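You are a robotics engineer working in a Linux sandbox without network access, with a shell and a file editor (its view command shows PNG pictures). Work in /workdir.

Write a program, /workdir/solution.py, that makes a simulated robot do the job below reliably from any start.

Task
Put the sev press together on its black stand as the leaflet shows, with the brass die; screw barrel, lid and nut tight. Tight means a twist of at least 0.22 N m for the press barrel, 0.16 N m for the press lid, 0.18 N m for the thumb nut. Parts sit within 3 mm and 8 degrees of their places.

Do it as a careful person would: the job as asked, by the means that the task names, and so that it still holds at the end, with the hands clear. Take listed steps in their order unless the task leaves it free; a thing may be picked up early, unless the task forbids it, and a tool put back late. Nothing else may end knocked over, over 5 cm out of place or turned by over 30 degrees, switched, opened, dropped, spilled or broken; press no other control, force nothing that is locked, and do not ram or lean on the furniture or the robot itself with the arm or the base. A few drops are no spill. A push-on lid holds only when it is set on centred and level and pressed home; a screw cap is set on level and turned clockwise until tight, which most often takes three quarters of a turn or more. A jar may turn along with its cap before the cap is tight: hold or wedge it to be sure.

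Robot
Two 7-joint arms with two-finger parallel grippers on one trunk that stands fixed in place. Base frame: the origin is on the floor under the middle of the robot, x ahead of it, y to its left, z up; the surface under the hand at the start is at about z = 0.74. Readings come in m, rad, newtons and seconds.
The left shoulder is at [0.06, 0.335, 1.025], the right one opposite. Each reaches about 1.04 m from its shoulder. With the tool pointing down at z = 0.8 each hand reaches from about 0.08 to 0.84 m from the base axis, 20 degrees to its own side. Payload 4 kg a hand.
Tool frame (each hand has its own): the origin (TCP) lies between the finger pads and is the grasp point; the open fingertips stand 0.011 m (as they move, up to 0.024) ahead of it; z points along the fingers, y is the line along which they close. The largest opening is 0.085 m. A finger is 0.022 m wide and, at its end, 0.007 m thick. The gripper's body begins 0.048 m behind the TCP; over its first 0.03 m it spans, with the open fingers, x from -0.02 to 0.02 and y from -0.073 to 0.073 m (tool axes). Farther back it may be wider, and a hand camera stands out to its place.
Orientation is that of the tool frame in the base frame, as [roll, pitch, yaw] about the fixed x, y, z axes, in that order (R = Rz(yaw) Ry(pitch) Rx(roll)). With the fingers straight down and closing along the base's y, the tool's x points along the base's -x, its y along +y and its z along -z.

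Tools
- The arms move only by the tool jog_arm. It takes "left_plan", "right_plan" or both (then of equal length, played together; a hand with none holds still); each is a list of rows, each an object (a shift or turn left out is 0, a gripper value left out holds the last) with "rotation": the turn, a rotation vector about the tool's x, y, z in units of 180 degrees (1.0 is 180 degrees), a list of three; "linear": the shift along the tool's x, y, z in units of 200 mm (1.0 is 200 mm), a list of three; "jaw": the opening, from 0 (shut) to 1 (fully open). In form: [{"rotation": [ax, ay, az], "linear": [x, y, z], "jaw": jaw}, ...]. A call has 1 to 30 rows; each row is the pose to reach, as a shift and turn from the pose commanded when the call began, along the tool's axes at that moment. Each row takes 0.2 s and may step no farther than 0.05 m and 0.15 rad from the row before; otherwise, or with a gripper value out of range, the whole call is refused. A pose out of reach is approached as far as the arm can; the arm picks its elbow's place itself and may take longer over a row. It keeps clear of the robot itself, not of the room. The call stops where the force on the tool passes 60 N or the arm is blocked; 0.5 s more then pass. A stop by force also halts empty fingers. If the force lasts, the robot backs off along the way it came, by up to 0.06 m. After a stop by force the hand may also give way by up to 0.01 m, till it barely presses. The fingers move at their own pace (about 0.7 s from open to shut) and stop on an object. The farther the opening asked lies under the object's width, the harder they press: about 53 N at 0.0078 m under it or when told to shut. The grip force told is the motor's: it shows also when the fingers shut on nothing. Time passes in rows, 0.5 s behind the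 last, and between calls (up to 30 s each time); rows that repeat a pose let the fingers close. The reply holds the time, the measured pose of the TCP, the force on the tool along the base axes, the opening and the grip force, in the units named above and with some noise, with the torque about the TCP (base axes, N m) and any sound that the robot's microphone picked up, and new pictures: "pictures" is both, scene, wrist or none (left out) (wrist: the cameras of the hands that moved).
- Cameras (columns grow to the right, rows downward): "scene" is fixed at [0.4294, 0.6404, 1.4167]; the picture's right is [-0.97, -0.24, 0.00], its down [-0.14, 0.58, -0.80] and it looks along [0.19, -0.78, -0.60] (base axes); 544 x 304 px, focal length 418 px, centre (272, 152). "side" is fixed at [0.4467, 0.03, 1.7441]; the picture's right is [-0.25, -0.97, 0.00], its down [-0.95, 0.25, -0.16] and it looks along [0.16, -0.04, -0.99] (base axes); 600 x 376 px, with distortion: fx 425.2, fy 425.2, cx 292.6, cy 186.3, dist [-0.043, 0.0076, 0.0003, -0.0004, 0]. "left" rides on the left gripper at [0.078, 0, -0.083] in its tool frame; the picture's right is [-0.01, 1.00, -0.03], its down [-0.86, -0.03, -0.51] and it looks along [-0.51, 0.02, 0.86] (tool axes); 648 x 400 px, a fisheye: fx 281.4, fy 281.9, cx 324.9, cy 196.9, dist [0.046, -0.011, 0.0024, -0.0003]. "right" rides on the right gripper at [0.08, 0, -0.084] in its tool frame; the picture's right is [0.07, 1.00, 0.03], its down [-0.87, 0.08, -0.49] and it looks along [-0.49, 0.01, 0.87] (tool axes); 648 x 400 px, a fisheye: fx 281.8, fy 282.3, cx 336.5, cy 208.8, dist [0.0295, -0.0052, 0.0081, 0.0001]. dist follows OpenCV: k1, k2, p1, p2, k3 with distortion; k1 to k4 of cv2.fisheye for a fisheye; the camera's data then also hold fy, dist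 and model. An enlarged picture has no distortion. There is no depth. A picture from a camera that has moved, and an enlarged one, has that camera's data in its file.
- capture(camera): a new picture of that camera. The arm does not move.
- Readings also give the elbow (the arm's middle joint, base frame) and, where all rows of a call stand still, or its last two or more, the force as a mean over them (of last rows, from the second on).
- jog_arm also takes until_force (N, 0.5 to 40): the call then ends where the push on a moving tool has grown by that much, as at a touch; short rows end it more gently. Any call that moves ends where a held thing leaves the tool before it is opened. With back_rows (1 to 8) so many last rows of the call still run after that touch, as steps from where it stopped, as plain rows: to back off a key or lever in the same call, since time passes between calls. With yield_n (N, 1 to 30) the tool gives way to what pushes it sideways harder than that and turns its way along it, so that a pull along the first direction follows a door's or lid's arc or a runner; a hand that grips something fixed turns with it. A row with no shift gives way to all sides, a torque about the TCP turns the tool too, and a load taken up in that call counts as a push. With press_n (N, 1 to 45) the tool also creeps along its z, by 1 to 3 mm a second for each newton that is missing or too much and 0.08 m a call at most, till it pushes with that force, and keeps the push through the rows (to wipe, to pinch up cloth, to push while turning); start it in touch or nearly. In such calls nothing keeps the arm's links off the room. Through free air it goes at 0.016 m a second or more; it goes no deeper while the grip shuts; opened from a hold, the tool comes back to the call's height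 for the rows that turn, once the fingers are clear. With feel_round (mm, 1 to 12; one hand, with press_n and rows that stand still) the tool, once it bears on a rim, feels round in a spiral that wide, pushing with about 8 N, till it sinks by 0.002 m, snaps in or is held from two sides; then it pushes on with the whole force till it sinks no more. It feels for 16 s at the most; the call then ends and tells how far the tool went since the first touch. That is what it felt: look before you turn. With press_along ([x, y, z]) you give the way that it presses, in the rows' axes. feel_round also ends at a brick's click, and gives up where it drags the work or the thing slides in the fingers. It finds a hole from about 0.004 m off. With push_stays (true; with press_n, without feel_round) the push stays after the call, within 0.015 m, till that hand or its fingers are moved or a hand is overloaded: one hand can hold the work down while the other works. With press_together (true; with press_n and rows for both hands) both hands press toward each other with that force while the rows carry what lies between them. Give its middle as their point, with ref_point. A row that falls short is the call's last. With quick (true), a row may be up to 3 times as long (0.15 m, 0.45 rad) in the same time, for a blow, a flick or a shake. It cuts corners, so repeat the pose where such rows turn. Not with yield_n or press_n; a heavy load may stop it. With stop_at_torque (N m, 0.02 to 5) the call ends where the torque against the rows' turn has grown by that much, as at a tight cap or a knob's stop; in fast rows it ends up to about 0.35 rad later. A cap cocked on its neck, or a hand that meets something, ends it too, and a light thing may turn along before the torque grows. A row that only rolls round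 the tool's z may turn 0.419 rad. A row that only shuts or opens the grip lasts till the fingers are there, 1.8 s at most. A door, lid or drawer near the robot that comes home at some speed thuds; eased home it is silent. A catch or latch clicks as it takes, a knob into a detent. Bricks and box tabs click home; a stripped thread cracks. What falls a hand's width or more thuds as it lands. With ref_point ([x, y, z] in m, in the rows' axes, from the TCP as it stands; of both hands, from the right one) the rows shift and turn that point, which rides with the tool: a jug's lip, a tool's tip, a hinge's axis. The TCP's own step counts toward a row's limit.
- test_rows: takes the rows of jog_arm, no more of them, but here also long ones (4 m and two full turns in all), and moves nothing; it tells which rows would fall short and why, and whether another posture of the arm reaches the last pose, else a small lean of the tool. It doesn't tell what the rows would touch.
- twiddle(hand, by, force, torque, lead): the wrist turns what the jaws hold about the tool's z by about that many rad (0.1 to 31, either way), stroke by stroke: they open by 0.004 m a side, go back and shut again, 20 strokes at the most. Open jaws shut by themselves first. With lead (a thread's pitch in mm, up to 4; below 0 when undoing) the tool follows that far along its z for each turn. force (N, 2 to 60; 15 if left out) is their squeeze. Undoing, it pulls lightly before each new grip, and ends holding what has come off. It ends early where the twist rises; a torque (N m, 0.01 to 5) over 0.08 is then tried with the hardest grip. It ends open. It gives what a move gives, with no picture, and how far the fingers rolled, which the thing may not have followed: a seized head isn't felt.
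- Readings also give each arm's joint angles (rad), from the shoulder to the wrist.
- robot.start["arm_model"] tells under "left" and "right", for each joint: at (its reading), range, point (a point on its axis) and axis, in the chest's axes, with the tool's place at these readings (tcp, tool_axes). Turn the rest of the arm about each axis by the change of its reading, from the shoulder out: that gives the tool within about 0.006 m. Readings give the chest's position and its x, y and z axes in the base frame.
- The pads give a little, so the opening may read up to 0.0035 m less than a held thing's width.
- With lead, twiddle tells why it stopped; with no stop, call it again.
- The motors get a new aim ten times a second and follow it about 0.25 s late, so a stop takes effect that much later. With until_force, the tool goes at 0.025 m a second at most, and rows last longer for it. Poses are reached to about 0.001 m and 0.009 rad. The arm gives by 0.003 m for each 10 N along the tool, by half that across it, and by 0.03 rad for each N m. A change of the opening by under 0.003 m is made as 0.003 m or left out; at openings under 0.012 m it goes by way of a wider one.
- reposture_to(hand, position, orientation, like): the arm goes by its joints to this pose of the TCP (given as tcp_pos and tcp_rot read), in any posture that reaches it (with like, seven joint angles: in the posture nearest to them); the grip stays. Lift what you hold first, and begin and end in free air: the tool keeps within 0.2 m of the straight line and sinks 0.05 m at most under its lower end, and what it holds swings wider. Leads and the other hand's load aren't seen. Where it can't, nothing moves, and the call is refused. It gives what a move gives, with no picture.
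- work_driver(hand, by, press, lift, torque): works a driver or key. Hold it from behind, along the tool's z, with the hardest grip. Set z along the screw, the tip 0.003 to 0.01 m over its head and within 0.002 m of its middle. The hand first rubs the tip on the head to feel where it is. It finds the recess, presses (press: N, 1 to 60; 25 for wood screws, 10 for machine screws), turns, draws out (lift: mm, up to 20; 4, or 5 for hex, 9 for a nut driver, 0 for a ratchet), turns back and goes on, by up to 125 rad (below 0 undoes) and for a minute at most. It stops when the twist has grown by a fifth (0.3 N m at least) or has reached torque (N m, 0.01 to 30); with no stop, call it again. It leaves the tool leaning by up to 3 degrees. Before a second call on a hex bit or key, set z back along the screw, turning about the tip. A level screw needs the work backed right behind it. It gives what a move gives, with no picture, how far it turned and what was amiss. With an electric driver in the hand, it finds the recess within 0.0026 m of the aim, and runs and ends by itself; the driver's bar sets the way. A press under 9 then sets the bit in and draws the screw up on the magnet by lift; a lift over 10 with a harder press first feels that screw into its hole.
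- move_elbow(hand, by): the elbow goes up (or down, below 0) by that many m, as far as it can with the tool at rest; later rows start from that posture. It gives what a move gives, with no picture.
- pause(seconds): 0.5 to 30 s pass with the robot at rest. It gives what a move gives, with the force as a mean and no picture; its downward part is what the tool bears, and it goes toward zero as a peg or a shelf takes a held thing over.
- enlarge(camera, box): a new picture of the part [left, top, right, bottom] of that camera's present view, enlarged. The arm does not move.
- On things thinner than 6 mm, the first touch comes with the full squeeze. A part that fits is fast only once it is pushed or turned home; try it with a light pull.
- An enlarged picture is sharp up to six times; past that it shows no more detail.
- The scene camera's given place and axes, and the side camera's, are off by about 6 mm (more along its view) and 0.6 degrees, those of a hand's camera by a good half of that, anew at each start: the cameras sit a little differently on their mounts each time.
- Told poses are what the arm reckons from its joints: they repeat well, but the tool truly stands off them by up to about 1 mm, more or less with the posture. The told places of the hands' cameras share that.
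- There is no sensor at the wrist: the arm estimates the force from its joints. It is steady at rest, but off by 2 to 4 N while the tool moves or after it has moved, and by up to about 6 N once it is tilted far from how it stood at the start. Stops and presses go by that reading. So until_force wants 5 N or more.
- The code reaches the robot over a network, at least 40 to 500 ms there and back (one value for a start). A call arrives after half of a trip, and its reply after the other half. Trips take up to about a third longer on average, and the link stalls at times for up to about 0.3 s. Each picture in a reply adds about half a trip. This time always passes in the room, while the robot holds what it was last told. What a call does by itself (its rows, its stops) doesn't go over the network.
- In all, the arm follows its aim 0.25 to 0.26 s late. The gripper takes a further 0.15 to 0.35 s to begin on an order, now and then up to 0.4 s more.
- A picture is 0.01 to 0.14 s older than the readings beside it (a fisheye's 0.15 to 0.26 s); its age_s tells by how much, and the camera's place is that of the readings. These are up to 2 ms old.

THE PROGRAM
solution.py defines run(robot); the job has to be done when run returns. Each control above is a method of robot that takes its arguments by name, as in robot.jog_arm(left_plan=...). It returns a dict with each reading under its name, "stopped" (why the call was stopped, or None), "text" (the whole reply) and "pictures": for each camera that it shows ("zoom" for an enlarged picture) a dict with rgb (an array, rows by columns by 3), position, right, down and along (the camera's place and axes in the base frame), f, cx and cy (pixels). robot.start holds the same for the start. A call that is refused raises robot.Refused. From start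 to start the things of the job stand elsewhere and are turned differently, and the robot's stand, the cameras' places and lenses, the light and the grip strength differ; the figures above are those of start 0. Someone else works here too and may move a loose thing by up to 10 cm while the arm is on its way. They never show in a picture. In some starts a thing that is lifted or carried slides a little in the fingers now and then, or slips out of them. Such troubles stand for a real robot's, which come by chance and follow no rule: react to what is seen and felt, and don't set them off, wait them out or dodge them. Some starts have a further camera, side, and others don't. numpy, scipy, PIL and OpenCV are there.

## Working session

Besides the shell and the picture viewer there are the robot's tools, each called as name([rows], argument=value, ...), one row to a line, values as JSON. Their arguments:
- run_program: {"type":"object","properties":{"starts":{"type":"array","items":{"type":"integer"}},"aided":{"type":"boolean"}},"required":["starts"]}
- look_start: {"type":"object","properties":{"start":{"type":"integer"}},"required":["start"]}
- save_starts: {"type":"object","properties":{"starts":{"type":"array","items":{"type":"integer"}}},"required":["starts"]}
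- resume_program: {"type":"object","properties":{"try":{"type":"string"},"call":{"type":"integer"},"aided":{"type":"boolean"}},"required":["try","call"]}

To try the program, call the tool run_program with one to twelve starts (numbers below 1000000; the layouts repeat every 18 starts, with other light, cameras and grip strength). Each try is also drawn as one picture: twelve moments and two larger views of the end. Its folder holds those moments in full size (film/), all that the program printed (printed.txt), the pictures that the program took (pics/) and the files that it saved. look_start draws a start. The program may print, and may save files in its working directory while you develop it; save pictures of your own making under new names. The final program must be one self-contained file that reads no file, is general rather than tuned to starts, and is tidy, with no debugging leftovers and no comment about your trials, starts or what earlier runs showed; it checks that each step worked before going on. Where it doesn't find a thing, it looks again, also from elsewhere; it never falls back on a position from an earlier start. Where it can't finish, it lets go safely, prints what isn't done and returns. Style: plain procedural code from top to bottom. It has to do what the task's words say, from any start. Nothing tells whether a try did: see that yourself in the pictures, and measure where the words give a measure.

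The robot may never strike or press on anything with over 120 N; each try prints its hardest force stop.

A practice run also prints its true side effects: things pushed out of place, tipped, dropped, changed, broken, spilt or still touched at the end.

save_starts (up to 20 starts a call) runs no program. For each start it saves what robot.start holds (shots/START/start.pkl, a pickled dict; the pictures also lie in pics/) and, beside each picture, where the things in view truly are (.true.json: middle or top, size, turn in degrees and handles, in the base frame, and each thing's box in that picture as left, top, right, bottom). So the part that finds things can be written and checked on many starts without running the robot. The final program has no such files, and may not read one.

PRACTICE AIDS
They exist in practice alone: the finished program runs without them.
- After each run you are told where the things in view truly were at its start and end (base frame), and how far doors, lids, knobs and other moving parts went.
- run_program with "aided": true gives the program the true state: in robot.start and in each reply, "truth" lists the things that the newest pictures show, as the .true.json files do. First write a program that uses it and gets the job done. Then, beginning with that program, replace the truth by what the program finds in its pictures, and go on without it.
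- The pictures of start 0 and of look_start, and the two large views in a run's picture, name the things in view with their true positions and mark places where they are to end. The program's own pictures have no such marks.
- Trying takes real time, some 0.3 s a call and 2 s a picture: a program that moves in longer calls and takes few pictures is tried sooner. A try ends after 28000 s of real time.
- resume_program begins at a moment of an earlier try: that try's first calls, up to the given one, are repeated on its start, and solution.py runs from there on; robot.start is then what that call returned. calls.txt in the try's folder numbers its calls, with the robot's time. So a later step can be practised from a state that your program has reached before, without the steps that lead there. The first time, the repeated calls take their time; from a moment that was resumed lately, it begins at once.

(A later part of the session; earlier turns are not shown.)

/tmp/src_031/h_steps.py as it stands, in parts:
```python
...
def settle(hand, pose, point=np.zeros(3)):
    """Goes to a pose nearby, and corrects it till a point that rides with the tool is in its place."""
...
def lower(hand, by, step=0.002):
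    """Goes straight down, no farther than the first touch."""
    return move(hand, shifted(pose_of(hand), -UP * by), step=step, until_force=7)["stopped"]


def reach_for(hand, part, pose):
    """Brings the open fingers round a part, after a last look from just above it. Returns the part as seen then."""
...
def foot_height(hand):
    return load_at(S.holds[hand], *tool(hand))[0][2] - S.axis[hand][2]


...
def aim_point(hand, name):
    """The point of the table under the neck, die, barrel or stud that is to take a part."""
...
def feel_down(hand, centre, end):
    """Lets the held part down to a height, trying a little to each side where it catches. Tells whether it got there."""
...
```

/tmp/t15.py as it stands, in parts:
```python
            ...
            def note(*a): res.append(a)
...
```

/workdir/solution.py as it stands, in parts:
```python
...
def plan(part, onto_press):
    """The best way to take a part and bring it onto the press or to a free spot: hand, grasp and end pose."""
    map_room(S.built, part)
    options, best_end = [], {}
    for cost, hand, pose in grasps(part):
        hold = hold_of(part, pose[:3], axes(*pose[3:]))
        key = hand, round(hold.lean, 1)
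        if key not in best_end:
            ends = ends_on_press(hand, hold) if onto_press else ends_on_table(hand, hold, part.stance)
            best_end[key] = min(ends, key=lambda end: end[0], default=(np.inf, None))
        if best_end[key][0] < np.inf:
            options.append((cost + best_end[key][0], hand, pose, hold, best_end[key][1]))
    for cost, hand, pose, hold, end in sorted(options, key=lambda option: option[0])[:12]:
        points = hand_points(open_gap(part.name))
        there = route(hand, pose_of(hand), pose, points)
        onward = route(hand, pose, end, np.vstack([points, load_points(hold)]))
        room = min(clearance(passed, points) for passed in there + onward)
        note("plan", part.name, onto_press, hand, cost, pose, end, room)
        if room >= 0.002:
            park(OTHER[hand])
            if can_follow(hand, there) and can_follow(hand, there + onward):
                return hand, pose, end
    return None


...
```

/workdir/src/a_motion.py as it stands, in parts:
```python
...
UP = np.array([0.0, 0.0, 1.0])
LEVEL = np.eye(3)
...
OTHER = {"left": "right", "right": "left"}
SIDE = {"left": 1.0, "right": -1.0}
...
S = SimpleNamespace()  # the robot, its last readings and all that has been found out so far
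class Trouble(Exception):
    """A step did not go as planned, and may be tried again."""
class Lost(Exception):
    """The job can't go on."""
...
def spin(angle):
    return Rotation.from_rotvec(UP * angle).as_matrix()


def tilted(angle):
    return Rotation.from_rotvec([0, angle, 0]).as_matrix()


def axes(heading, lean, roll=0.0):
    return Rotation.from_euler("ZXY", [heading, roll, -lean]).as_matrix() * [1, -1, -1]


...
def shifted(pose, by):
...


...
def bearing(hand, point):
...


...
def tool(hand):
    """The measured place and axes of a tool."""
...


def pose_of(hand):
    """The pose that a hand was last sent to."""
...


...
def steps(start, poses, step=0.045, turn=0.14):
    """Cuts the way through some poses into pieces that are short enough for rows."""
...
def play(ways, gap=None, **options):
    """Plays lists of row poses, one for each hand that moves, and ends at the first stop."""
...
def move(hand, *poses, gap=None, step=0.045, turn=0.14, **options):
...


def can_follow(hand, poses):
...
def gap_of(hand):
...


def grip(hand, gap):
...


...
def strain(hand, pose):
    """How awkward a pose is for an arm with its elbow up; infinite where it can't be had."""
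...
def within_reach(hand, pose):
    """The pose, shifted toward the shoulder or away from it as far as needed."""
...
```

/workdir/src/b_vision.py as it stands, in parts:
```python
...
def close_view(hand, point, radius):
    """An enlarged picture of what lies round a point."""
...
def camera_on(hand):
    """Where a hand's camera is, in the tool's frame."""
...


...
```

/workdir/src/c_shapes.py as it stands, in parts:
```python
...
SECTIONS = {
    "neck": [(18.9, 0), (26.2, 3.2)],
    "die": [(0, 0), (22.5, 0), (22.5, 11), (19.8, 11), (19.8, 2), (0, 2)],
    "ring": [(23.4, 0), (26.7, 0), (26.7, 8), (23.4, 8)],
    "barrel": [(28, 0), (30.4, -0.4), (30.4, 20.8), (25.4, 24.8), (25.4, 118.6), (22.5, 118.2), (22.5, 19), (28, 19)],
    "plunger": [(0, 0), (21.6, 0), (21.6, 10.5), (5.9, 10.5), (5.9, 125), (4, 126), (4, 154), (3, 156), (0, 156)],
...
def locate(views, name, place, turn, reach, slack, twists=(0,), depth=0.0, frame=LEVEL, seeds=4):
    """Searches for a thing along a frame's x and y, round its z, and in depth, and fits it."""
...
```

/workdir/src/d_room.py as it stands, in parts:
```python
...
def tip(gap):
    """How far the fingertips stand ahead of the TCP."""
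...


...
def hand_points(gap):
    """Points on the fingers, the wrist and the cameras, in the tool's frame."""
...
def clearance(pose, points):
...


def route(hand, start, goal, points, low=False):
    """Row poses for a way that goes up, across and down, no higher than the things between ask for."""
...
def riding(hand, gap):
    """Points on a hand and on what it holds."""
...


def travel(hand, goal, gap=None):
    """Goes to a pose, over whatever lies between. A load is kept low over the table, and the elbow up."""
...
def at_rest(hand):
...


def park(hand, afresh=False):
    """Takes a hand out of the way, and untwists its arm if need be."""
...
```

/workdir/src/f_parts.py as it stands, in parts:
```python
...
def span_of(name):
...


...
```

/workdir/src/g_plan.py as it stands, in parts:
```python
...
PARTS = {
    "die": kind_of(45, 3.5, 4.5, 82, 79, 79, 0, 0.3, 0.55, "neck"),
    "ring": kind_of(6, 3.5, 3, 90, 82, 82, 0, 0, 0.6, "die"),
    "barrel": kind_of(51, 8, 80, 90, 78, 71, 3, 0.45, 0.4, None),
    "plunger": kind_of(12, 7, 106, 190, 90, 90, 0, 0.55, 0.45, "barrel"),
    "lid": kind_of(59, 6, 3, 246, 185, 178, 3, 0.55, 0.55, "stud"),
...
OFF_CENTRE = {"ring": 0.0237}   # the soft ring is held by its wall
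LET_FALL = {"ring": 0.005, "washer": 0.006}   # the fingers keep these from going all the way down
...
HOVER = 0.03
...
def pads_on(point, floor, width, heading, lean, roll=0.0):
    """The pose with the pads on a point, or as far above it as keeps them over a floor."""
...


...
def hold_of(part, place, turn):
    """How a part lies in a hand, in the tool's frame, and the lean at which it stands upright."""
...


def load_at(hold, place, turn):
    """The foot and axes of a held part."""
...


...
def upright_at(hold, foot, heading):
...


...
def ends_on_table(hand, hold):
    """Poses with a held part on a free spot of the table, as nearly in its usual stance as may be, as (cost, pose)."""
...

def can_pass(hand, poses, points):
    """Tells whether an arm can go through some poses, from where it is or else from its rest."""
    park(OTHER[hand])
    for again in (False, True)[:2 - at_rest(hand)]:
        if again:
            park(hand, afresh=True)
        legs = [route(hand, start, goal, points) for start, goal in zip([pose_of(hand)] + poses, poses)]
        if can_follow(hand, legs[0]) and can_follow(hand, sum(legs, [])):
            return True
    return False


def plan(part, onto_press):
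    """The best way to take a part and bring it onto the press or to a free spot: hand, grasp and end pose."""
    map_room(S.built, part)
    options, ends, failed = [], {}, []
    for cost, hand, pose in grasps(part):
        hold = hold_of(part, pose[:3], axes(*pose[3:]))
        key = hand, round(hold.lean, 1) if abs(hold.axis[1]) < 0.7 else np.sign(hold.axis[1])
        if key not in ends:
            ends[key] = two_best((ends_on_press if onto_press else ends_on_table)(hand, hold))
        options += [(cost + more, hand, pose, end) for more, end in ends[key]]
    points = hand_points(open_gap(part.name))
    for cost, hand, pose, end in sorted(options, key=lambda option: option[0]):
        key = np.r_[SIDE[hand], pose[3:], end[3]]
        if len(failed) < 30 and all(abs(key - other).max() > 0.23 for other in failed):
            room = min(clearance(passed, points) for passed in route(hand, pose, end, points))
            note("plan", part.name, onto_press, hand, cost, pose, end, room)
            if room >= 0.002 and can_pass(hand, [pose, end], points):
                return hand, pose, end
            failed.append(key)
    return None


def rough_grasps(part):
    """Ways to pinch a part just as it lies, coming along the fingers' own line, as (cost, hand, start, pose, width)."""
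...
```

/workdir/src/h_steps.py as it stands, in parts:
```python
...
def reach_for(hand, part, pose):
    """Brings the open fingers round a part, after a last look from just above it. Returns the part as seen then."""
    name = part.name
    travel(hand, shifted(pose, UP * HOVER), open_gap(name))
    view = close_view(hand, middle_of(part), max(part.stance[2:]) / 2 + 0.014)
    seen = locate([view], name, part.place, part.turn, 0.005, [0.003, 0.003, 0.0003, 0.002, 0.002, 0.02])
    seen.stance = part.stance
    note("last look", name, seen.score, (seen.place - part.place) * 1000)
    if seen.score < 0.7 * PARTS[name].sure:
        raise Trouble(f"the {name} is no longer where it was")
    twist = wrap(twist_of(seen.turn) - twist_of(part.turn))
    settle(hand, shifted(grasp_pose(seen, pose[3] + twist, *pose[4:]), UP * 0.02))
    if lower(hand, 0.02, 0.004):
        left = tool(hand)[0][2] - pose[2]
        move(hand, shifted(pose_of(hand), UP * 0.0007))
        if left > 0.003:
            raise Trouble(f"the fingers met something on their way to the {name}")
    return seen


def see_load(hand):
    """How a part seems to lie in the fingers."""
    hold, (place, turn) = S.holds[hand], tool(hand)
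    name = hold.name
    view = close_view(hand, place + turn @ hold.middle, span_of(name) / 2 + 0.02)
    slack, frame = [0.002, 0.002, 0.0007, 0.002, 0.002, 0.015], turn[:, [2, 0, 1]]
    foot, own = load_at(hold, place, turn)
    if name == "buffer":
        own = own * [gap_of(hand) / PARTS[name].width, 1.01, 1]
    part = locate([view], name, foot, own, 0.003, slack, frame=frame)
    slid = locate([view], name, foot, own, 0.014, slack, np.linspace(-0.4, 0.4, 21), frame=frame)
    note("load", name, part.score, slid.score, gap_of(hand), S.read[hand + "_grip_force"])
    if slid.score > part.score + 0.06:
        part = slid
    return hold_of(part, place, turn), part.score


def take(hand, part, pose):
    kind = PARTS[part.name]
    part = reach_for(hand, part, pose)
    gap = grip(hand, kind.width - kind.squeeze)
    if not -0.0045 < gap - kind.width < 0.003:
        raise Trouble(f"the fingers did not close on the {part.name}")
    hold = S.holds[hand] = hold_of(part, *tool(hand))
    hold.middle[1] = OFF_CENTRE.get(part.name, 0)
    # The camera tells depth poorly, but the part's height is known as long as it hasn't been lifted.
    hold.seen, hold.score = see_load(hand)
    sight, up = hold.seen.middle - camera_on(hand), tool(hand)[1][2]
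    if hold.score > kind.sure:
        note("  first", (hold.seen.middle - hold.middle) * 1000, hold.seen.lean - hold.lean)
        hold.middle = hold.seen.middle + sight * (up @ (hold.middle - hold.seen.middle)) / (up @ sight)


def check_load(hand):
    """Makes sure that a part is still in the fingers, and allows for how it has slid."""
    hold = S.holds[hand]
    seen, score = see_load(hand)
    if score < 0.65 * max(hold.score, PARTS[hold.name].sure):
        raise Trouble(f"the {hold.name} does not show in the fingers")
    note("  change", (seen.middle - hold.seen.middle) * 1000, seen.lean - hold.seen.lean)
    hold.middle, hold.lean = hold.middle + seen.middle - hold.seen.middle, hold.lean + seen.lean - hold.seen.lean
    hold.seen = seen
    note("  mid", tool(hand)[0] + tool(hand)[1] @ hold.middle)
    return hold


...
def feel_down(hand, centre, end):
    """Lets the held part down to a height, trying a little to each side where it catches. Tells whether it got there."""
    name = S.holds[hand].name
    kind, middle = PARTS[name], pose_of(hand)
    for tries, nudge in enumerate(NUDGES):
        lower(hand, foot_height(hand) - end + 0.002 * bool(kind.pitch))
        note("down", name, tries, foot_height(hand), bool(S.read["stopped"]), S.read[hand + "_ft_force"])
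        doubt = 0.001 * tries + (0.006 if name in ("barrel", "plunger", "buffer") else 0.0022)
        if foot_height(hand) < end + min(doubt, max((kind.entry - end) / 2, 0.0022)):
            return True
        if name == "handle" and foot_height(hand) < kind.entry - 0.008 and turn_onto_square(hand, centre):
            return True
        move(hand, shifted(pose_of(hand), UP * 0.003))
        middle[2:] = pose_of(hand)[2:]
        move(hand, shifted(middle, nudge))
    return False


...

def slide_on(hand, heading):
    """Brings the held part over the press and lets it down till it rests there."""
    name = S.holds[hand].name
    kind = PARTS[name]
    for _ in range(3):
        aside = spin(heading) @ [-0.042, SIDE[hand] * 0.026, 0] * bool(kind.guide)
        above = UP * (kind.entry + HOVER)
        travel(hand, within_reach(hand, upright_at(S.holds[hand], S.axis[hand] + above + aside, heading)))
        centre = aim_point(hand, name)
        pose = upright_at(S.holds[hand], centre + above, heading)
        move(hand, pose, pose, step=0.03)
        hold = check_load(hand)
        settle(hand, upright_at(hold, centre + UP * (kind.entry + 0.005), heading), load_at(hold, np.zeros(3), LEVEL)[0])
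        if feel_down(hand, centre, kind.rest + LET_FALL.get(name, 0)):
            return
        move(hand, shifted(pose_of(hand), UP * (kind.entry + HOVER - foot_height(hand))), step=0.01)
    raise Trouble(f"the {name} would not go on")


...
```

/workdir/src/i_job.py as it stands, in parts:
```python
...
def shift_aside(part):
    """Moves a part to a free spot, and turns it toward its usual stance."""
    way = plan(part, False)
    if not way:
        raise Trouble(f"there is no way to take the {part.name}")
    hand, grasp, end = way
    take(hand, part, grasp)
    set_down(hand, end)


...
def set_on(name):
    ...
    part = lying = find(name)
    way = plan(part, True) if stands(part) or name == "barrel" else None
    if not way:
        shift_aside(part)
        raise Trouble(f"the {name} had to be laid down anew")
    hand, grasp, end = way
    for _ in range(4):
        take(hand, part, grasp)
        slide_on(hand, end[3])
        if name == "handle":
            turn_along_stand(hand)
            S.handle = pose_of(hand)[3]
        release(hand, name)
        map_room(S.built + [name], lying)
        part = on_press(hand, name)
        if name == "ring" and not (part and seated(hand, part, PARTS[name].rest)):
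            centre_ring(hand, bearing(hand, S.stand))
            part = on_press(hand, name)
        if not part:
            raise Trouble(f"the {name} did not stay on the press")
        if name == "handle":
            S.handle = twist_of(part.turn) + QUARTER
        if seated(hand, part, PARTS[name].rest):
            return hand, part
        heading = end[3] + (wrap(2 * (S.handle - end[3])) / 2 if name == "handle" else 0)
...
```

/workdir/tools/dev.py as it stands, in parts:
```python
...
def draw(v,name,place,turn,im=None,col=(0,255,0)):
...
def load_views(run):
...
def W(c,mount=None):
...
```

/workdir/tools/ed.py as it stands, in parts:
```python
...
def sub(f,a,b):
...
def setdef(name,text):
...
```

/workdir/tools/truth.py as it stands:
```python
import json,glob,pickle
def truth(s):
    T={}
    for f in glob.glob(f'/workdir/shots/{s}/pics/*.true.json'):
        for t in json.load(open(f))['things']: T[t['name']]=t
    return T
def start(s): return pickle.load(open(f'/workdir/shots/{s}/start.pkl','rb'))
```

```bash
cd /workdir && cat > /tmp/e2.py <<'EOF'
exec(open('/workdir/tools/ed.py').read())
setdef('can_pass','''
def can_pass(hand, start, onward, points):
    """Tells whether an arm can go to a pose and on along a way, from where it is or else from its rest."""
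    def passes():
        there = route(hand, pose_of(hand), start, points)
        return can_follow(hand, there) and can_follow(hand, there + onward)

    park(OTHER[hand])
    if not at_rest(hand):
        if passes():
            return True
        park(hand, afresh=True)
    return passes()
''')
sub('g','''        options += [(cost + more, hand, pose, end) for more, end in ends[key]]''','''        options += [(cost + more, hand, pose, hold, end) for more, end in ends[key]]''')
sub('g','''    for cost, hand, pose, end in sorted(options''','''    for cost, hand, pose, hold, end in sorted(options''')
sub('g','''            room = min(clearance(passed, points) for passed in route(hand, pose, end, points))
''','''            onward = route(hand, pose, end, np.vstack([points, hold.points]))
            room = min(clearance(passed, points) for passed in onward)
''')
sub('g','''can_pass(hand, [pose, end], points)''','''can_pass(hand, pose, onward, points)''')

sub('h','''    seen.stance = part.stance
''','''    seen.stance, seen.floor = part.stance, part.floor
''')
setdef('see_load','''
def load_view(hand):
    hold, (place, turn) = S.holds[hand], tool(hand)
    return close_view(hand, place + turn @ hold.middle, span_of(hold.name) / 2 + 0.02)


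def see_load(hand, views, reach, twists):
    """How a part seems to lie in the fingers, in views that the hand took wherever it was."""
    hold, (place, turn) = S.holds[hand], tool(hand)
    for view in views:
        carried = turn @ view.tool[1].T
        view.eye, view.axes, view.tool = place + carried @ (view.eye - view.tool[0]), carried @ view.axes, (place, turn)
    foot, own = load_at(hold, place, turn)
    if hold.name == "buffer":
        own = own * [gap_of(hand) / PARTS["buffer"].width, 1.01, 1]
    part = locate(views, hold.name, foot, own, reach, [0.002, 0.002, 0.0007, 0.002, 0.002, 0.015], twists, frame=turn[:, [2, 0, 1]])
    seen = hold_of(part, place, turn)
    seen.score = part.score
    return seen


def along_sight(hand, seen, expected, doubt):
    """Shifts a seen point in depth, which a camera tells poorly, to suit what is expected along each base axis."""
    sight = (seen - camera_on(hand)) / np.linalg.norm(seen - camera_on(hand))
    effect, miss = (tool(hand)[1] @ vector / doubt for vector in (sight, expected - seen))
    return seen + sight * (effect @ miss) / (effect @ effect + 0.004 ** -2)
''')
setdef('take','''
def take(hand, part, pose):
    kind = PARTS[part.name]
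    S.tried.append(pose)
    part = reach_for(hand, part, pose)
    gap = grip(hand, kind.width - kind.squeeze)
    if part.name != "buffer" and not -0.0045 < gap - kind.width < 0.003:
        raise Trouble(f"the fingers did not close on the {part.name}")
    hold = S.holds[hand] = hold_of(part, *tool(hand))
    hold.middle[1] = OFF_CENTRE.get(part.name, 0)
    hold.seen = see_load(hand, [load_view(hand)], 0.004, [0])
    note("  first", hold.seen.score, (hold.seen.middle - hold.middle) * 1000, hold.seen.lean - hold.lean, gap, S.read[hand + "_grip_force"])
    if hold.seen.score > 0.8 * kind.sure:
        hold.middle = along_sight(hand, hold.seen.middle, hold.middle, [0.0015, 0.0015, 0.0004])
    else:
        hold.seen.middle, hold.seen.lean = hold.middle, hold.lean
''')
setdef('check_load','''
def check_load(hand, views):
    """Makes sure that a part is still in the fingers, and allows for how it has slid."""
    hold = S.holds[hand]
    seen, slid = see_load(hand, views, 0.003, [0]), see_load(hand, views, 0.014, np.linspace(-0.4, 0.4, 21))
    note("load", hold.name, seen.score, slid.score, gap_of(hand), S.read[hand + "_grip_force"])
    if slid.score > seen.score + 0.1:
        seen = slid
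    if seen.score < 0.6 * max(hold.seen.score, PARTS[hold.name].sure):
        raise Trouble(f"the {hold.name} does not show in the fingers")
    pads, swing = UP * (tip(gap_of(hand)) - 0.012), seen.lean - hold.seen.lean
    expected = pads + tilted(-swing) @ (hold.seen.middle - pads)
    note("  raw change", (seen.middle - hold.seen.middle) * 1000, swing)
    seen.middle = along_sight(hand, seen.middle, expected, [0.001, 0.001, 0.003])
    note("  change", (seen.middle - hold.seen.middle) * 1000, swing)
    hold.middle, hold.lean, hold.seen = hold.middle + seen.middle - hold.seen.middle, hold.lean + swing, seen
    note("  mid", tool(hand)[0] + tool(hand)[1] @ hold.middle)
    return hold
''')
setdef('release','''
def release(hand, gap):
    """Opens the fingers and lifts them off a part."""
    grip(hand, gap)
    S.holds.pop(hand, None)
    move(hand, within_reach(hand, shifted(pose_of(hand), UP * HOVER)), step=0.015)
''')
setdef('set_down','''
def set_down(hand):
    """Lays the held part on a free spot of the table."""
    hold = S.holds[hand]
    ends = [shifted(pose, UP * 0.02) for cost, pose in sorted(ends_on_table(hand, hold), key=lambda end: end[0]) if cost < np.inf]
    end = next((end for end in ends if can_follow(hand, route(hand, pose_of(hand), end, riding(hand, hold.gap)))), None)
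    note("set down", hold.name, end)
    if end is None:
        raise Trouble(f"there is no place to lay the {hold.name} down")
    travel(hand, end)
    lower(hand, 0.032)
    release(hand, hold.gap)
    move(hand, within_reach(hand, shifted(pose_of(hand), UP * 0.15)))


def snatch(part):
    """Pinches a part that lies awkwardly, and draws it out. Returns the hand that has it."""
    for cost, hand, start, pose, width in rough_grasps(part)[:40]:
        points, way = hand_points(width + 0.012), steps(start, [pose], 0.005)
        note("snatch", part.name, hand, cost, pose, width, clearance(start, points))
        if clearance(start, points) > 0.004 and can_pass(hand, start, way, points):
            S.tried.append(pose)
            travel(hand, start, width + 0.012)
            play({hand: way}, until_force=7)
            note("  at", (tool(hand)[0] - pose[:3]) * 1000, bool(S.read["stopped"]))
            gap = grip(hand, width * (0.7 if part.name in ("ring", "buffer") else 0.2))
            S.holds[hand] = hold_of(part, *tool(hand))
            S.holds[hand].gap = max(width, gap) + 0.012
            note("  gap", gap, S.read[hand + "_grip_force"])
            move(hand, shifted(pose_of(hand), UP * 0.002), start, step=0.005, until_force=20)
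            return hand
    raise Lost(f"there is no way to take the {part.name}")
''')
sub('h','''foot_height(hand) - end + 0.002 * bool(kind.pitch))''','''foot_height(hand) - end + 0.012 * bool(kind.pitch))''')
setdef('centre_ring','''
def ease_to_middle(hand, name):
    """Eases a part that may hang askew to the middle, from two sides, so that it falls home."""
    kind, axis = PARTS[name], S.axis[hand]
    width = kind.width + 2 * OFF_CENTRE.get(name, 0) + 0.0006
    for swing in (0.75, -0.75):
        poses = [pads_on(axis, axis[2] + kind.home + kind.corner, width, bearing(hand, axis) + swing, lean) for lean in (0.2, 0.35, 0.5)]
        pose = min(poses, key=lambda pose: strain(hand, shifted(pose, UP * HOVER)) + pose[4])
        travel(hand, shifted(pose, UP * HOVER), 0.08)
        settle(hand, shifted(pose, UP * 0.022))
        if not lower(hand, 0.022, 0.004):
            grip(hand, width)
            aside = 0.0012 * axes(*pose[3:])[:, 1]
            move(hand, *(shifted(pose_of(hand), aside * sign) for sign in (1, -1, 0)), step=0.0005)
        release(hand, max(gap_of(hand), 0.066))
''')
setdef('slide_on','''
def slide_on(hand, heading):
    """Brings the held part over the press and lets it down till it rests there."""
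    hold = S.holds[hand]
    name, kind = hold.name, PARTS[hold.name]
    above, aside = UP * (kind.entry + HOVER), spin(heading) @ [-0.042, SIDE[hand] * 0.026, 0]
    for _ in range(3):
        travel(hand, within_reach(hand, upright_at(hold, S.axis[hand] + above + aside, heading)))
        centre, first = aim_point(hand, name), load_view(hand)
        pose = upright_at(hold, centre + above, heading)
        move(hand, pose, pose, step=0.03)
        check_load(hand, [first, load_view(hand)])
        settle(hand, upright_at(hold, centre + UP * (kind.entry + 0.005), heading), load_at(hold, np.zeros(3), LEVEL)[0])
        if feel_down(hand, centre, kind.rest + LET_FALL.get(name, 0)):
            return
        move(hand, shifted(pose_of(hand), UP * (kind.entry + HOVER - foot_height(hand))), step=0.01)
    raise Trouble(f"the {name} would not go on")
''')
EOF
python /tmp/e2.py; grep -h "left the tool" -B3 -A3 runs/03*/log.txt runs/029*/log.txt | cut -c1-190 | head -90
```

```text
c84 v52 t220 settle 3 [-1.184 0.0109 -0.7448]
c87 v53 t223 load die 0.6949 0.6937 0.0444 16.3
c87 v53 t223   first [-0.0921 0.2823 0.2751] 0.0038
c89 v53 t226    >> ['stopped in row 11 (left hand): the held thing left the tool; the commanded pose is now the measured one']
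c89 v53 t226 TROUBLE the left arm was stopped on its way: stopped in row 11 (left hand): the held thing left the tool; the commanded pose is now the measured one
c91 v53 t230 straighten right 1.2 [0.0771, -0.2649, 1.44]
c94 v53 t240 straighten left 1.2 [0.0669, 0.3841, 1.442]
c98 v61 t250 guess die 3.142 [0.6111 0.1272 0.7518] 0.484 0.443
--
c265 v113 t624    true barrel [0.397, -0.24, 0.762] 93 176
c265 v113 t624 load barrel 0.7151 0.715 0.05 57.1
c265 v113 t624   first [0.1922 0.1832 0.5427] -0.0023
c267 v113 t627    >> ['stopped in row 9 (right hand): the held thing left the tool; the commanded pose is now the measured one']
c267 v113 t627 TROUBLE the right arm was stopped on its way: stopped in row 9 (right hand): the held thing left the tool; the commanded pose is now the measured one
c269 v113 t631 straighten left 1.2 [0.1, 0.386, 1.4402]
c272 v113 t638 straighten right 1.2 [0.068, -0.334, 1.4459]
c276 v121 t648 guess barrel 1.625 [0.4985 -0.1329 0.7626] 0.2635 0.1564
--
c468 v175 t985    true barrel [0.435, 0.181, 0.76] 93 -2
c468 v175 t985 load barrel 0.8575 0.8584 0.0499 57.9
c468 v175 t985   first [0.1099 0.2634 0.7626] -0.0012
c470 v175 t988    >> ['stopped in row 10 (left hand): the held thing left the tool; the commanded pose is now the measured one']
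c470 v175 t988 TROUBLE the left arm was stopped on its way: stopped in row 10 (left hand): the held thing left the tool; the commanded pose is now the measured one
c472 v175 t991 straighten right 1.2 [0.0729, -0.3179, 1.445]
c475 v175 t999 straighten left 1.2 [0.0701, 0.3641, 1.444]
c477 v175 t1001 straighten right 1.2 [0.0729, -0.3179, 1.445]
--
c389 v125 t780 last look buffer 0.4762 [-1.153 0.2183 0.1655]
c393 v125 t784 settle 3 [-0.3874 -0.6928 -0.0306]
c395 v125 t787 TROUBLE the fingers did not close on the buffer
c396 v125 t788    >> ['stopped in row 2 (right hand): the held thing left the tool; the commanded pose is now the measured one']
c399 v125 t797 straighten right 1.2 [0.0768, -0.276, 1.442]
c404 v133 t809 guess buffer 0 [0.5941 -0.1649 0.7419] 0.7007 0.7007
c407 v134 t816    true buffer [0.594, -0.166, 0.741] 0 14
--
c705 v190 t1342 stroke 40 False [-3.5, 2.2, 1.2] 0.0272
c710 v190 t1351 twists [0 0.369 0.5525] 67.8
c710 v190 t1351    nut [('nut', -47.0, 0.974), ('plu', -101.0, 0.902), ('han', 89.0, 0.957)] [('nut', -47.0, 0.974), ('plu', -101.0, 0.902), ('han', 89.0, 0.957)] other -0.6966
c716 v190 t1358    >> ['stopped in row 1 (left hand): the held thing left the tool; the commanded pose is now the measured one']
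c720 v190 t1361 twists [0 0.1582 0.492 -0.0954 -0.0378 -0.0878 -0.1361 0.0491] 0.1
c720 v190 t1361    nut [('nut', -47.0, 0.974), ('plu', -101.0, 0.902), ('han', 89.0, 0.957)] [('nut', -47.0, 0.974), ('plu', -101.0, 0.902), ('han', 89.0, 0.957)] other -0.2054
c721 v190 t1365 stroke 42.04 False [-4.7, -2.2, 15.6] 0.0156
--
c269 v117 t620 settle 3 [-0.0561 -0.6725 -0.7267]
c272 v118 t624 load lid 0.8716 0.872 0.0588 37.1
c272 v118 t624   first [-0.1601 0.0026 0.1727] -0.001
c273 v118 t627    >> ['stopped in row 7 (right hand): the held thing left the tool; the commanded pose is now the measured one']
c273 v118 t627 TROUBLE the right arm was stopped on its way: stopped in row 7 (right hand): the held thing left the tool; the commanded pose is now the measured one
c279 v126 t641 guess lid 0 [0.5718 -0.1946 0.7438] 0.8798 0.8798
c282 v127 t649    true lid [0.572, -0.195, 0.744] 0 -168
c284 v128 t652 inspect lid [0.8969 0.3961 0.0953] 0 [0.5721 -0.1947 0.7434] 0.0657
--
c526 v166 t1068 settle 3 [0.0962 -0.1577 0.3804]
c529 v167 t1071 load buffer 0.4472 0.6179 0.0231 3.1
c529 v167 t1071   first [-6.16 -0.13 7.54] -0.054
c530 v167 t1076    >> ['heard: thud, thud', 'stopped in row 16 (right hand): the held thing left the tool; the commanded pose is now the measured one']
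c530 v167 t1076 TROUBLE the right arm was stopped on its way: stopped in row 16 (right hand): the held thing left the tool; the commanded pose is now the measured one
c541 v175 t1103 guess buffer 1.571 [0.7192 -0.0715 0.7556] 0.2781 0.2661
c544 v176 t1114    true buffer [0.675, 0.025, 0.756] 90 72
c546 v177 t1117 inspect buffer [0.1134 0.4096] 1.571 [0.7256 -0.0702 0.7533] -1.554
```

```bash
cd /workdir && cat > /tmp/t16.py <<'EOF'
exec(open('/workdir/tools/dev.py').read())
import re
V0=dict(SECTIONS)
VAR={'stud':SECTIONS['stud'],'rod':[(0,100),(5.9,100),(5.9,125),(4,126),(4,154),(3,156),(0,156)],'rod2':[(0,100),(5.9,100),(5.9,125),(0,125),(0,143),(4,143),(4,154.5),(3,156),(0,156)]}
ims=[]
for run in sys.argv[1:]:
    L=load_views(run)
    with open(f'/workdir/runs/{run}/state.pkl','rb') as f: st=pickle.load(f)[2]
    S.stand,S.table,S.long_side,S.axis=st['stand'],st['table'],st['long_side'],st['axis']; S.handle=S.long_side
    for l in open(f'/workdir/runs/{run}/log.txt'):
        m=re.match(r'c\d+ v(\d+) t\d+ on press (barrel|plunger) (\S+)',l)
        if m:
            i,name=int(m[1]),m[2]; vs=[W(L[i-1]),W(L[i])]; axis=S.axis[L[i]['hand']]; out=[]
            for k,v in VAR.items():
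                SECTIONS[k]=v
                f=max([locate(vs,k,axis+UP*h,LEVEL,.005,[.003,.003,.003,.002,.002,.03]) for h in (.09,.093,.096)],key=lambda f:f.score)
                out.append('%s %.2f %s'%(k,f.score,(f.place-axis)*1e3))
            print(run,name,*out)
            if name=='plunger' and len(ims)<6: ims+=[cv2.resize(draw(v,'rod2',f.place,f.turn),(330,330)) for v in vs]
cv2.imwrite('/tmp/o.png',np.vstack([np.hstack(ims[0::2]),np.hstack(ims[1::2])])[...,::-1])
EOF
python /tmp/t16.py 031_start0 031_start4 031_start3 029_start17 029_start5 029_start3
```

```text
031_start0 barrel stud 0.22 [-1.05 -4.43 89.22] rod 0.19 [-0.88 -4.8  89.08] rod2 0.19 [-0.93 -4.54 88.84]
031_start0 barrel stud 0.21 [-0.05 -4.47 96.43] rod 0.14 [-4.01 -3.24 88.95] rod2 0.19 [-0.19 -4.37 96.44]
031_start0 plunger stud 0.65 [-0.68  0.82 90.01] rod 0.65 [-1.56  0.59 91.88] rod2 0.66 [ 0.26  1.41 87.89]
031_start4 barrel stud 0.21 [ 0.13 -5.05 96.21] rod 0.20 [ 0.97 -4.64 93.13] rod2 0.19 [ 5.17  0.58 96.18]
031_start4 barrel stud 0.21 [-2.    4.59 95.36] rod 0.18 [ 1.41 -4.68 90.41] rod2 0.18 [ 2.96 -4.   96.34]
031_start4 plunger stud 0.68 [-0.29  0.68 86.96] rod 0.68 [-1.07  1.13 89.36] rod2 0.71 [-0.3   0.79 86.95]
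031_start3 barrel stud 0.26 [ 3.92  2.17 96.46] rod 0.19 [ 4.93  0.58 93.68] rod2 0.21 [ 3.98  1.96 96.51]
031_start3 barrel stud 0.23 [ 4.36  1.84 96.06] rod 0.19 [ 0.58  5.3  91.95] rod2 0.18 [ 4.46  1.9  96.02]
031_start3 plunger stud 0.28 [ 1.67 -0.2  93.2 ] rod 0.22 [-0.41 -1.37 89.22] rod2 0.21 [ 2.78  0.66 92.17]
029_start17 barrel stud 0.27 [-1.81 -4.39 92.15] rod 0.21 [-0.91 -4.06 96.5 ] rod2 0.21 [-2.01 -4.62 92.24]
029_start17 barrel stud 0.23 [ 0.36 -4.97 90.29] rod 0.19 [-3.15 -3.6  95.97] rod2 0.19 [ 0.37 -4.99 90.31]
029_start17 plunger stud 0.58 [ 1.09  0.24 87.7 ] rod 0.62 [-0.94  0.88 92.82] rod2 0.64 [ 1.    0.43 87.8 ]
029_start5 barrel stud 0.23 [ 4.75  1.93 92.68] rod 0.19 [-0.39 -5.16 95.55] rod2 0.19 [-0.15 -5.08 96.59]
029_start5 barrel stud 0.23 [ 3.39  3.12 93.66] rod 0.19 [-4.5   0.   96.36] rod2 0.18 [ 4.57  2.25 95.48]
029_start5 plunger stud 0.72 [ 1.44  0.72 88.03] rod 0.69 [ 1.37  0.66 88.11] rod2 0.72 [ 1.4   0.7  88.01]Traceback (most recent call last):
  File "/tmp/t16.py", line 7, in <module>
    L=load_views(run)
  File "<string>", line 33, in load_views
FileNotFoundError: [Errno 2] No such file or directory: '/workdir/runs/029_start3/views.pkl'
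```

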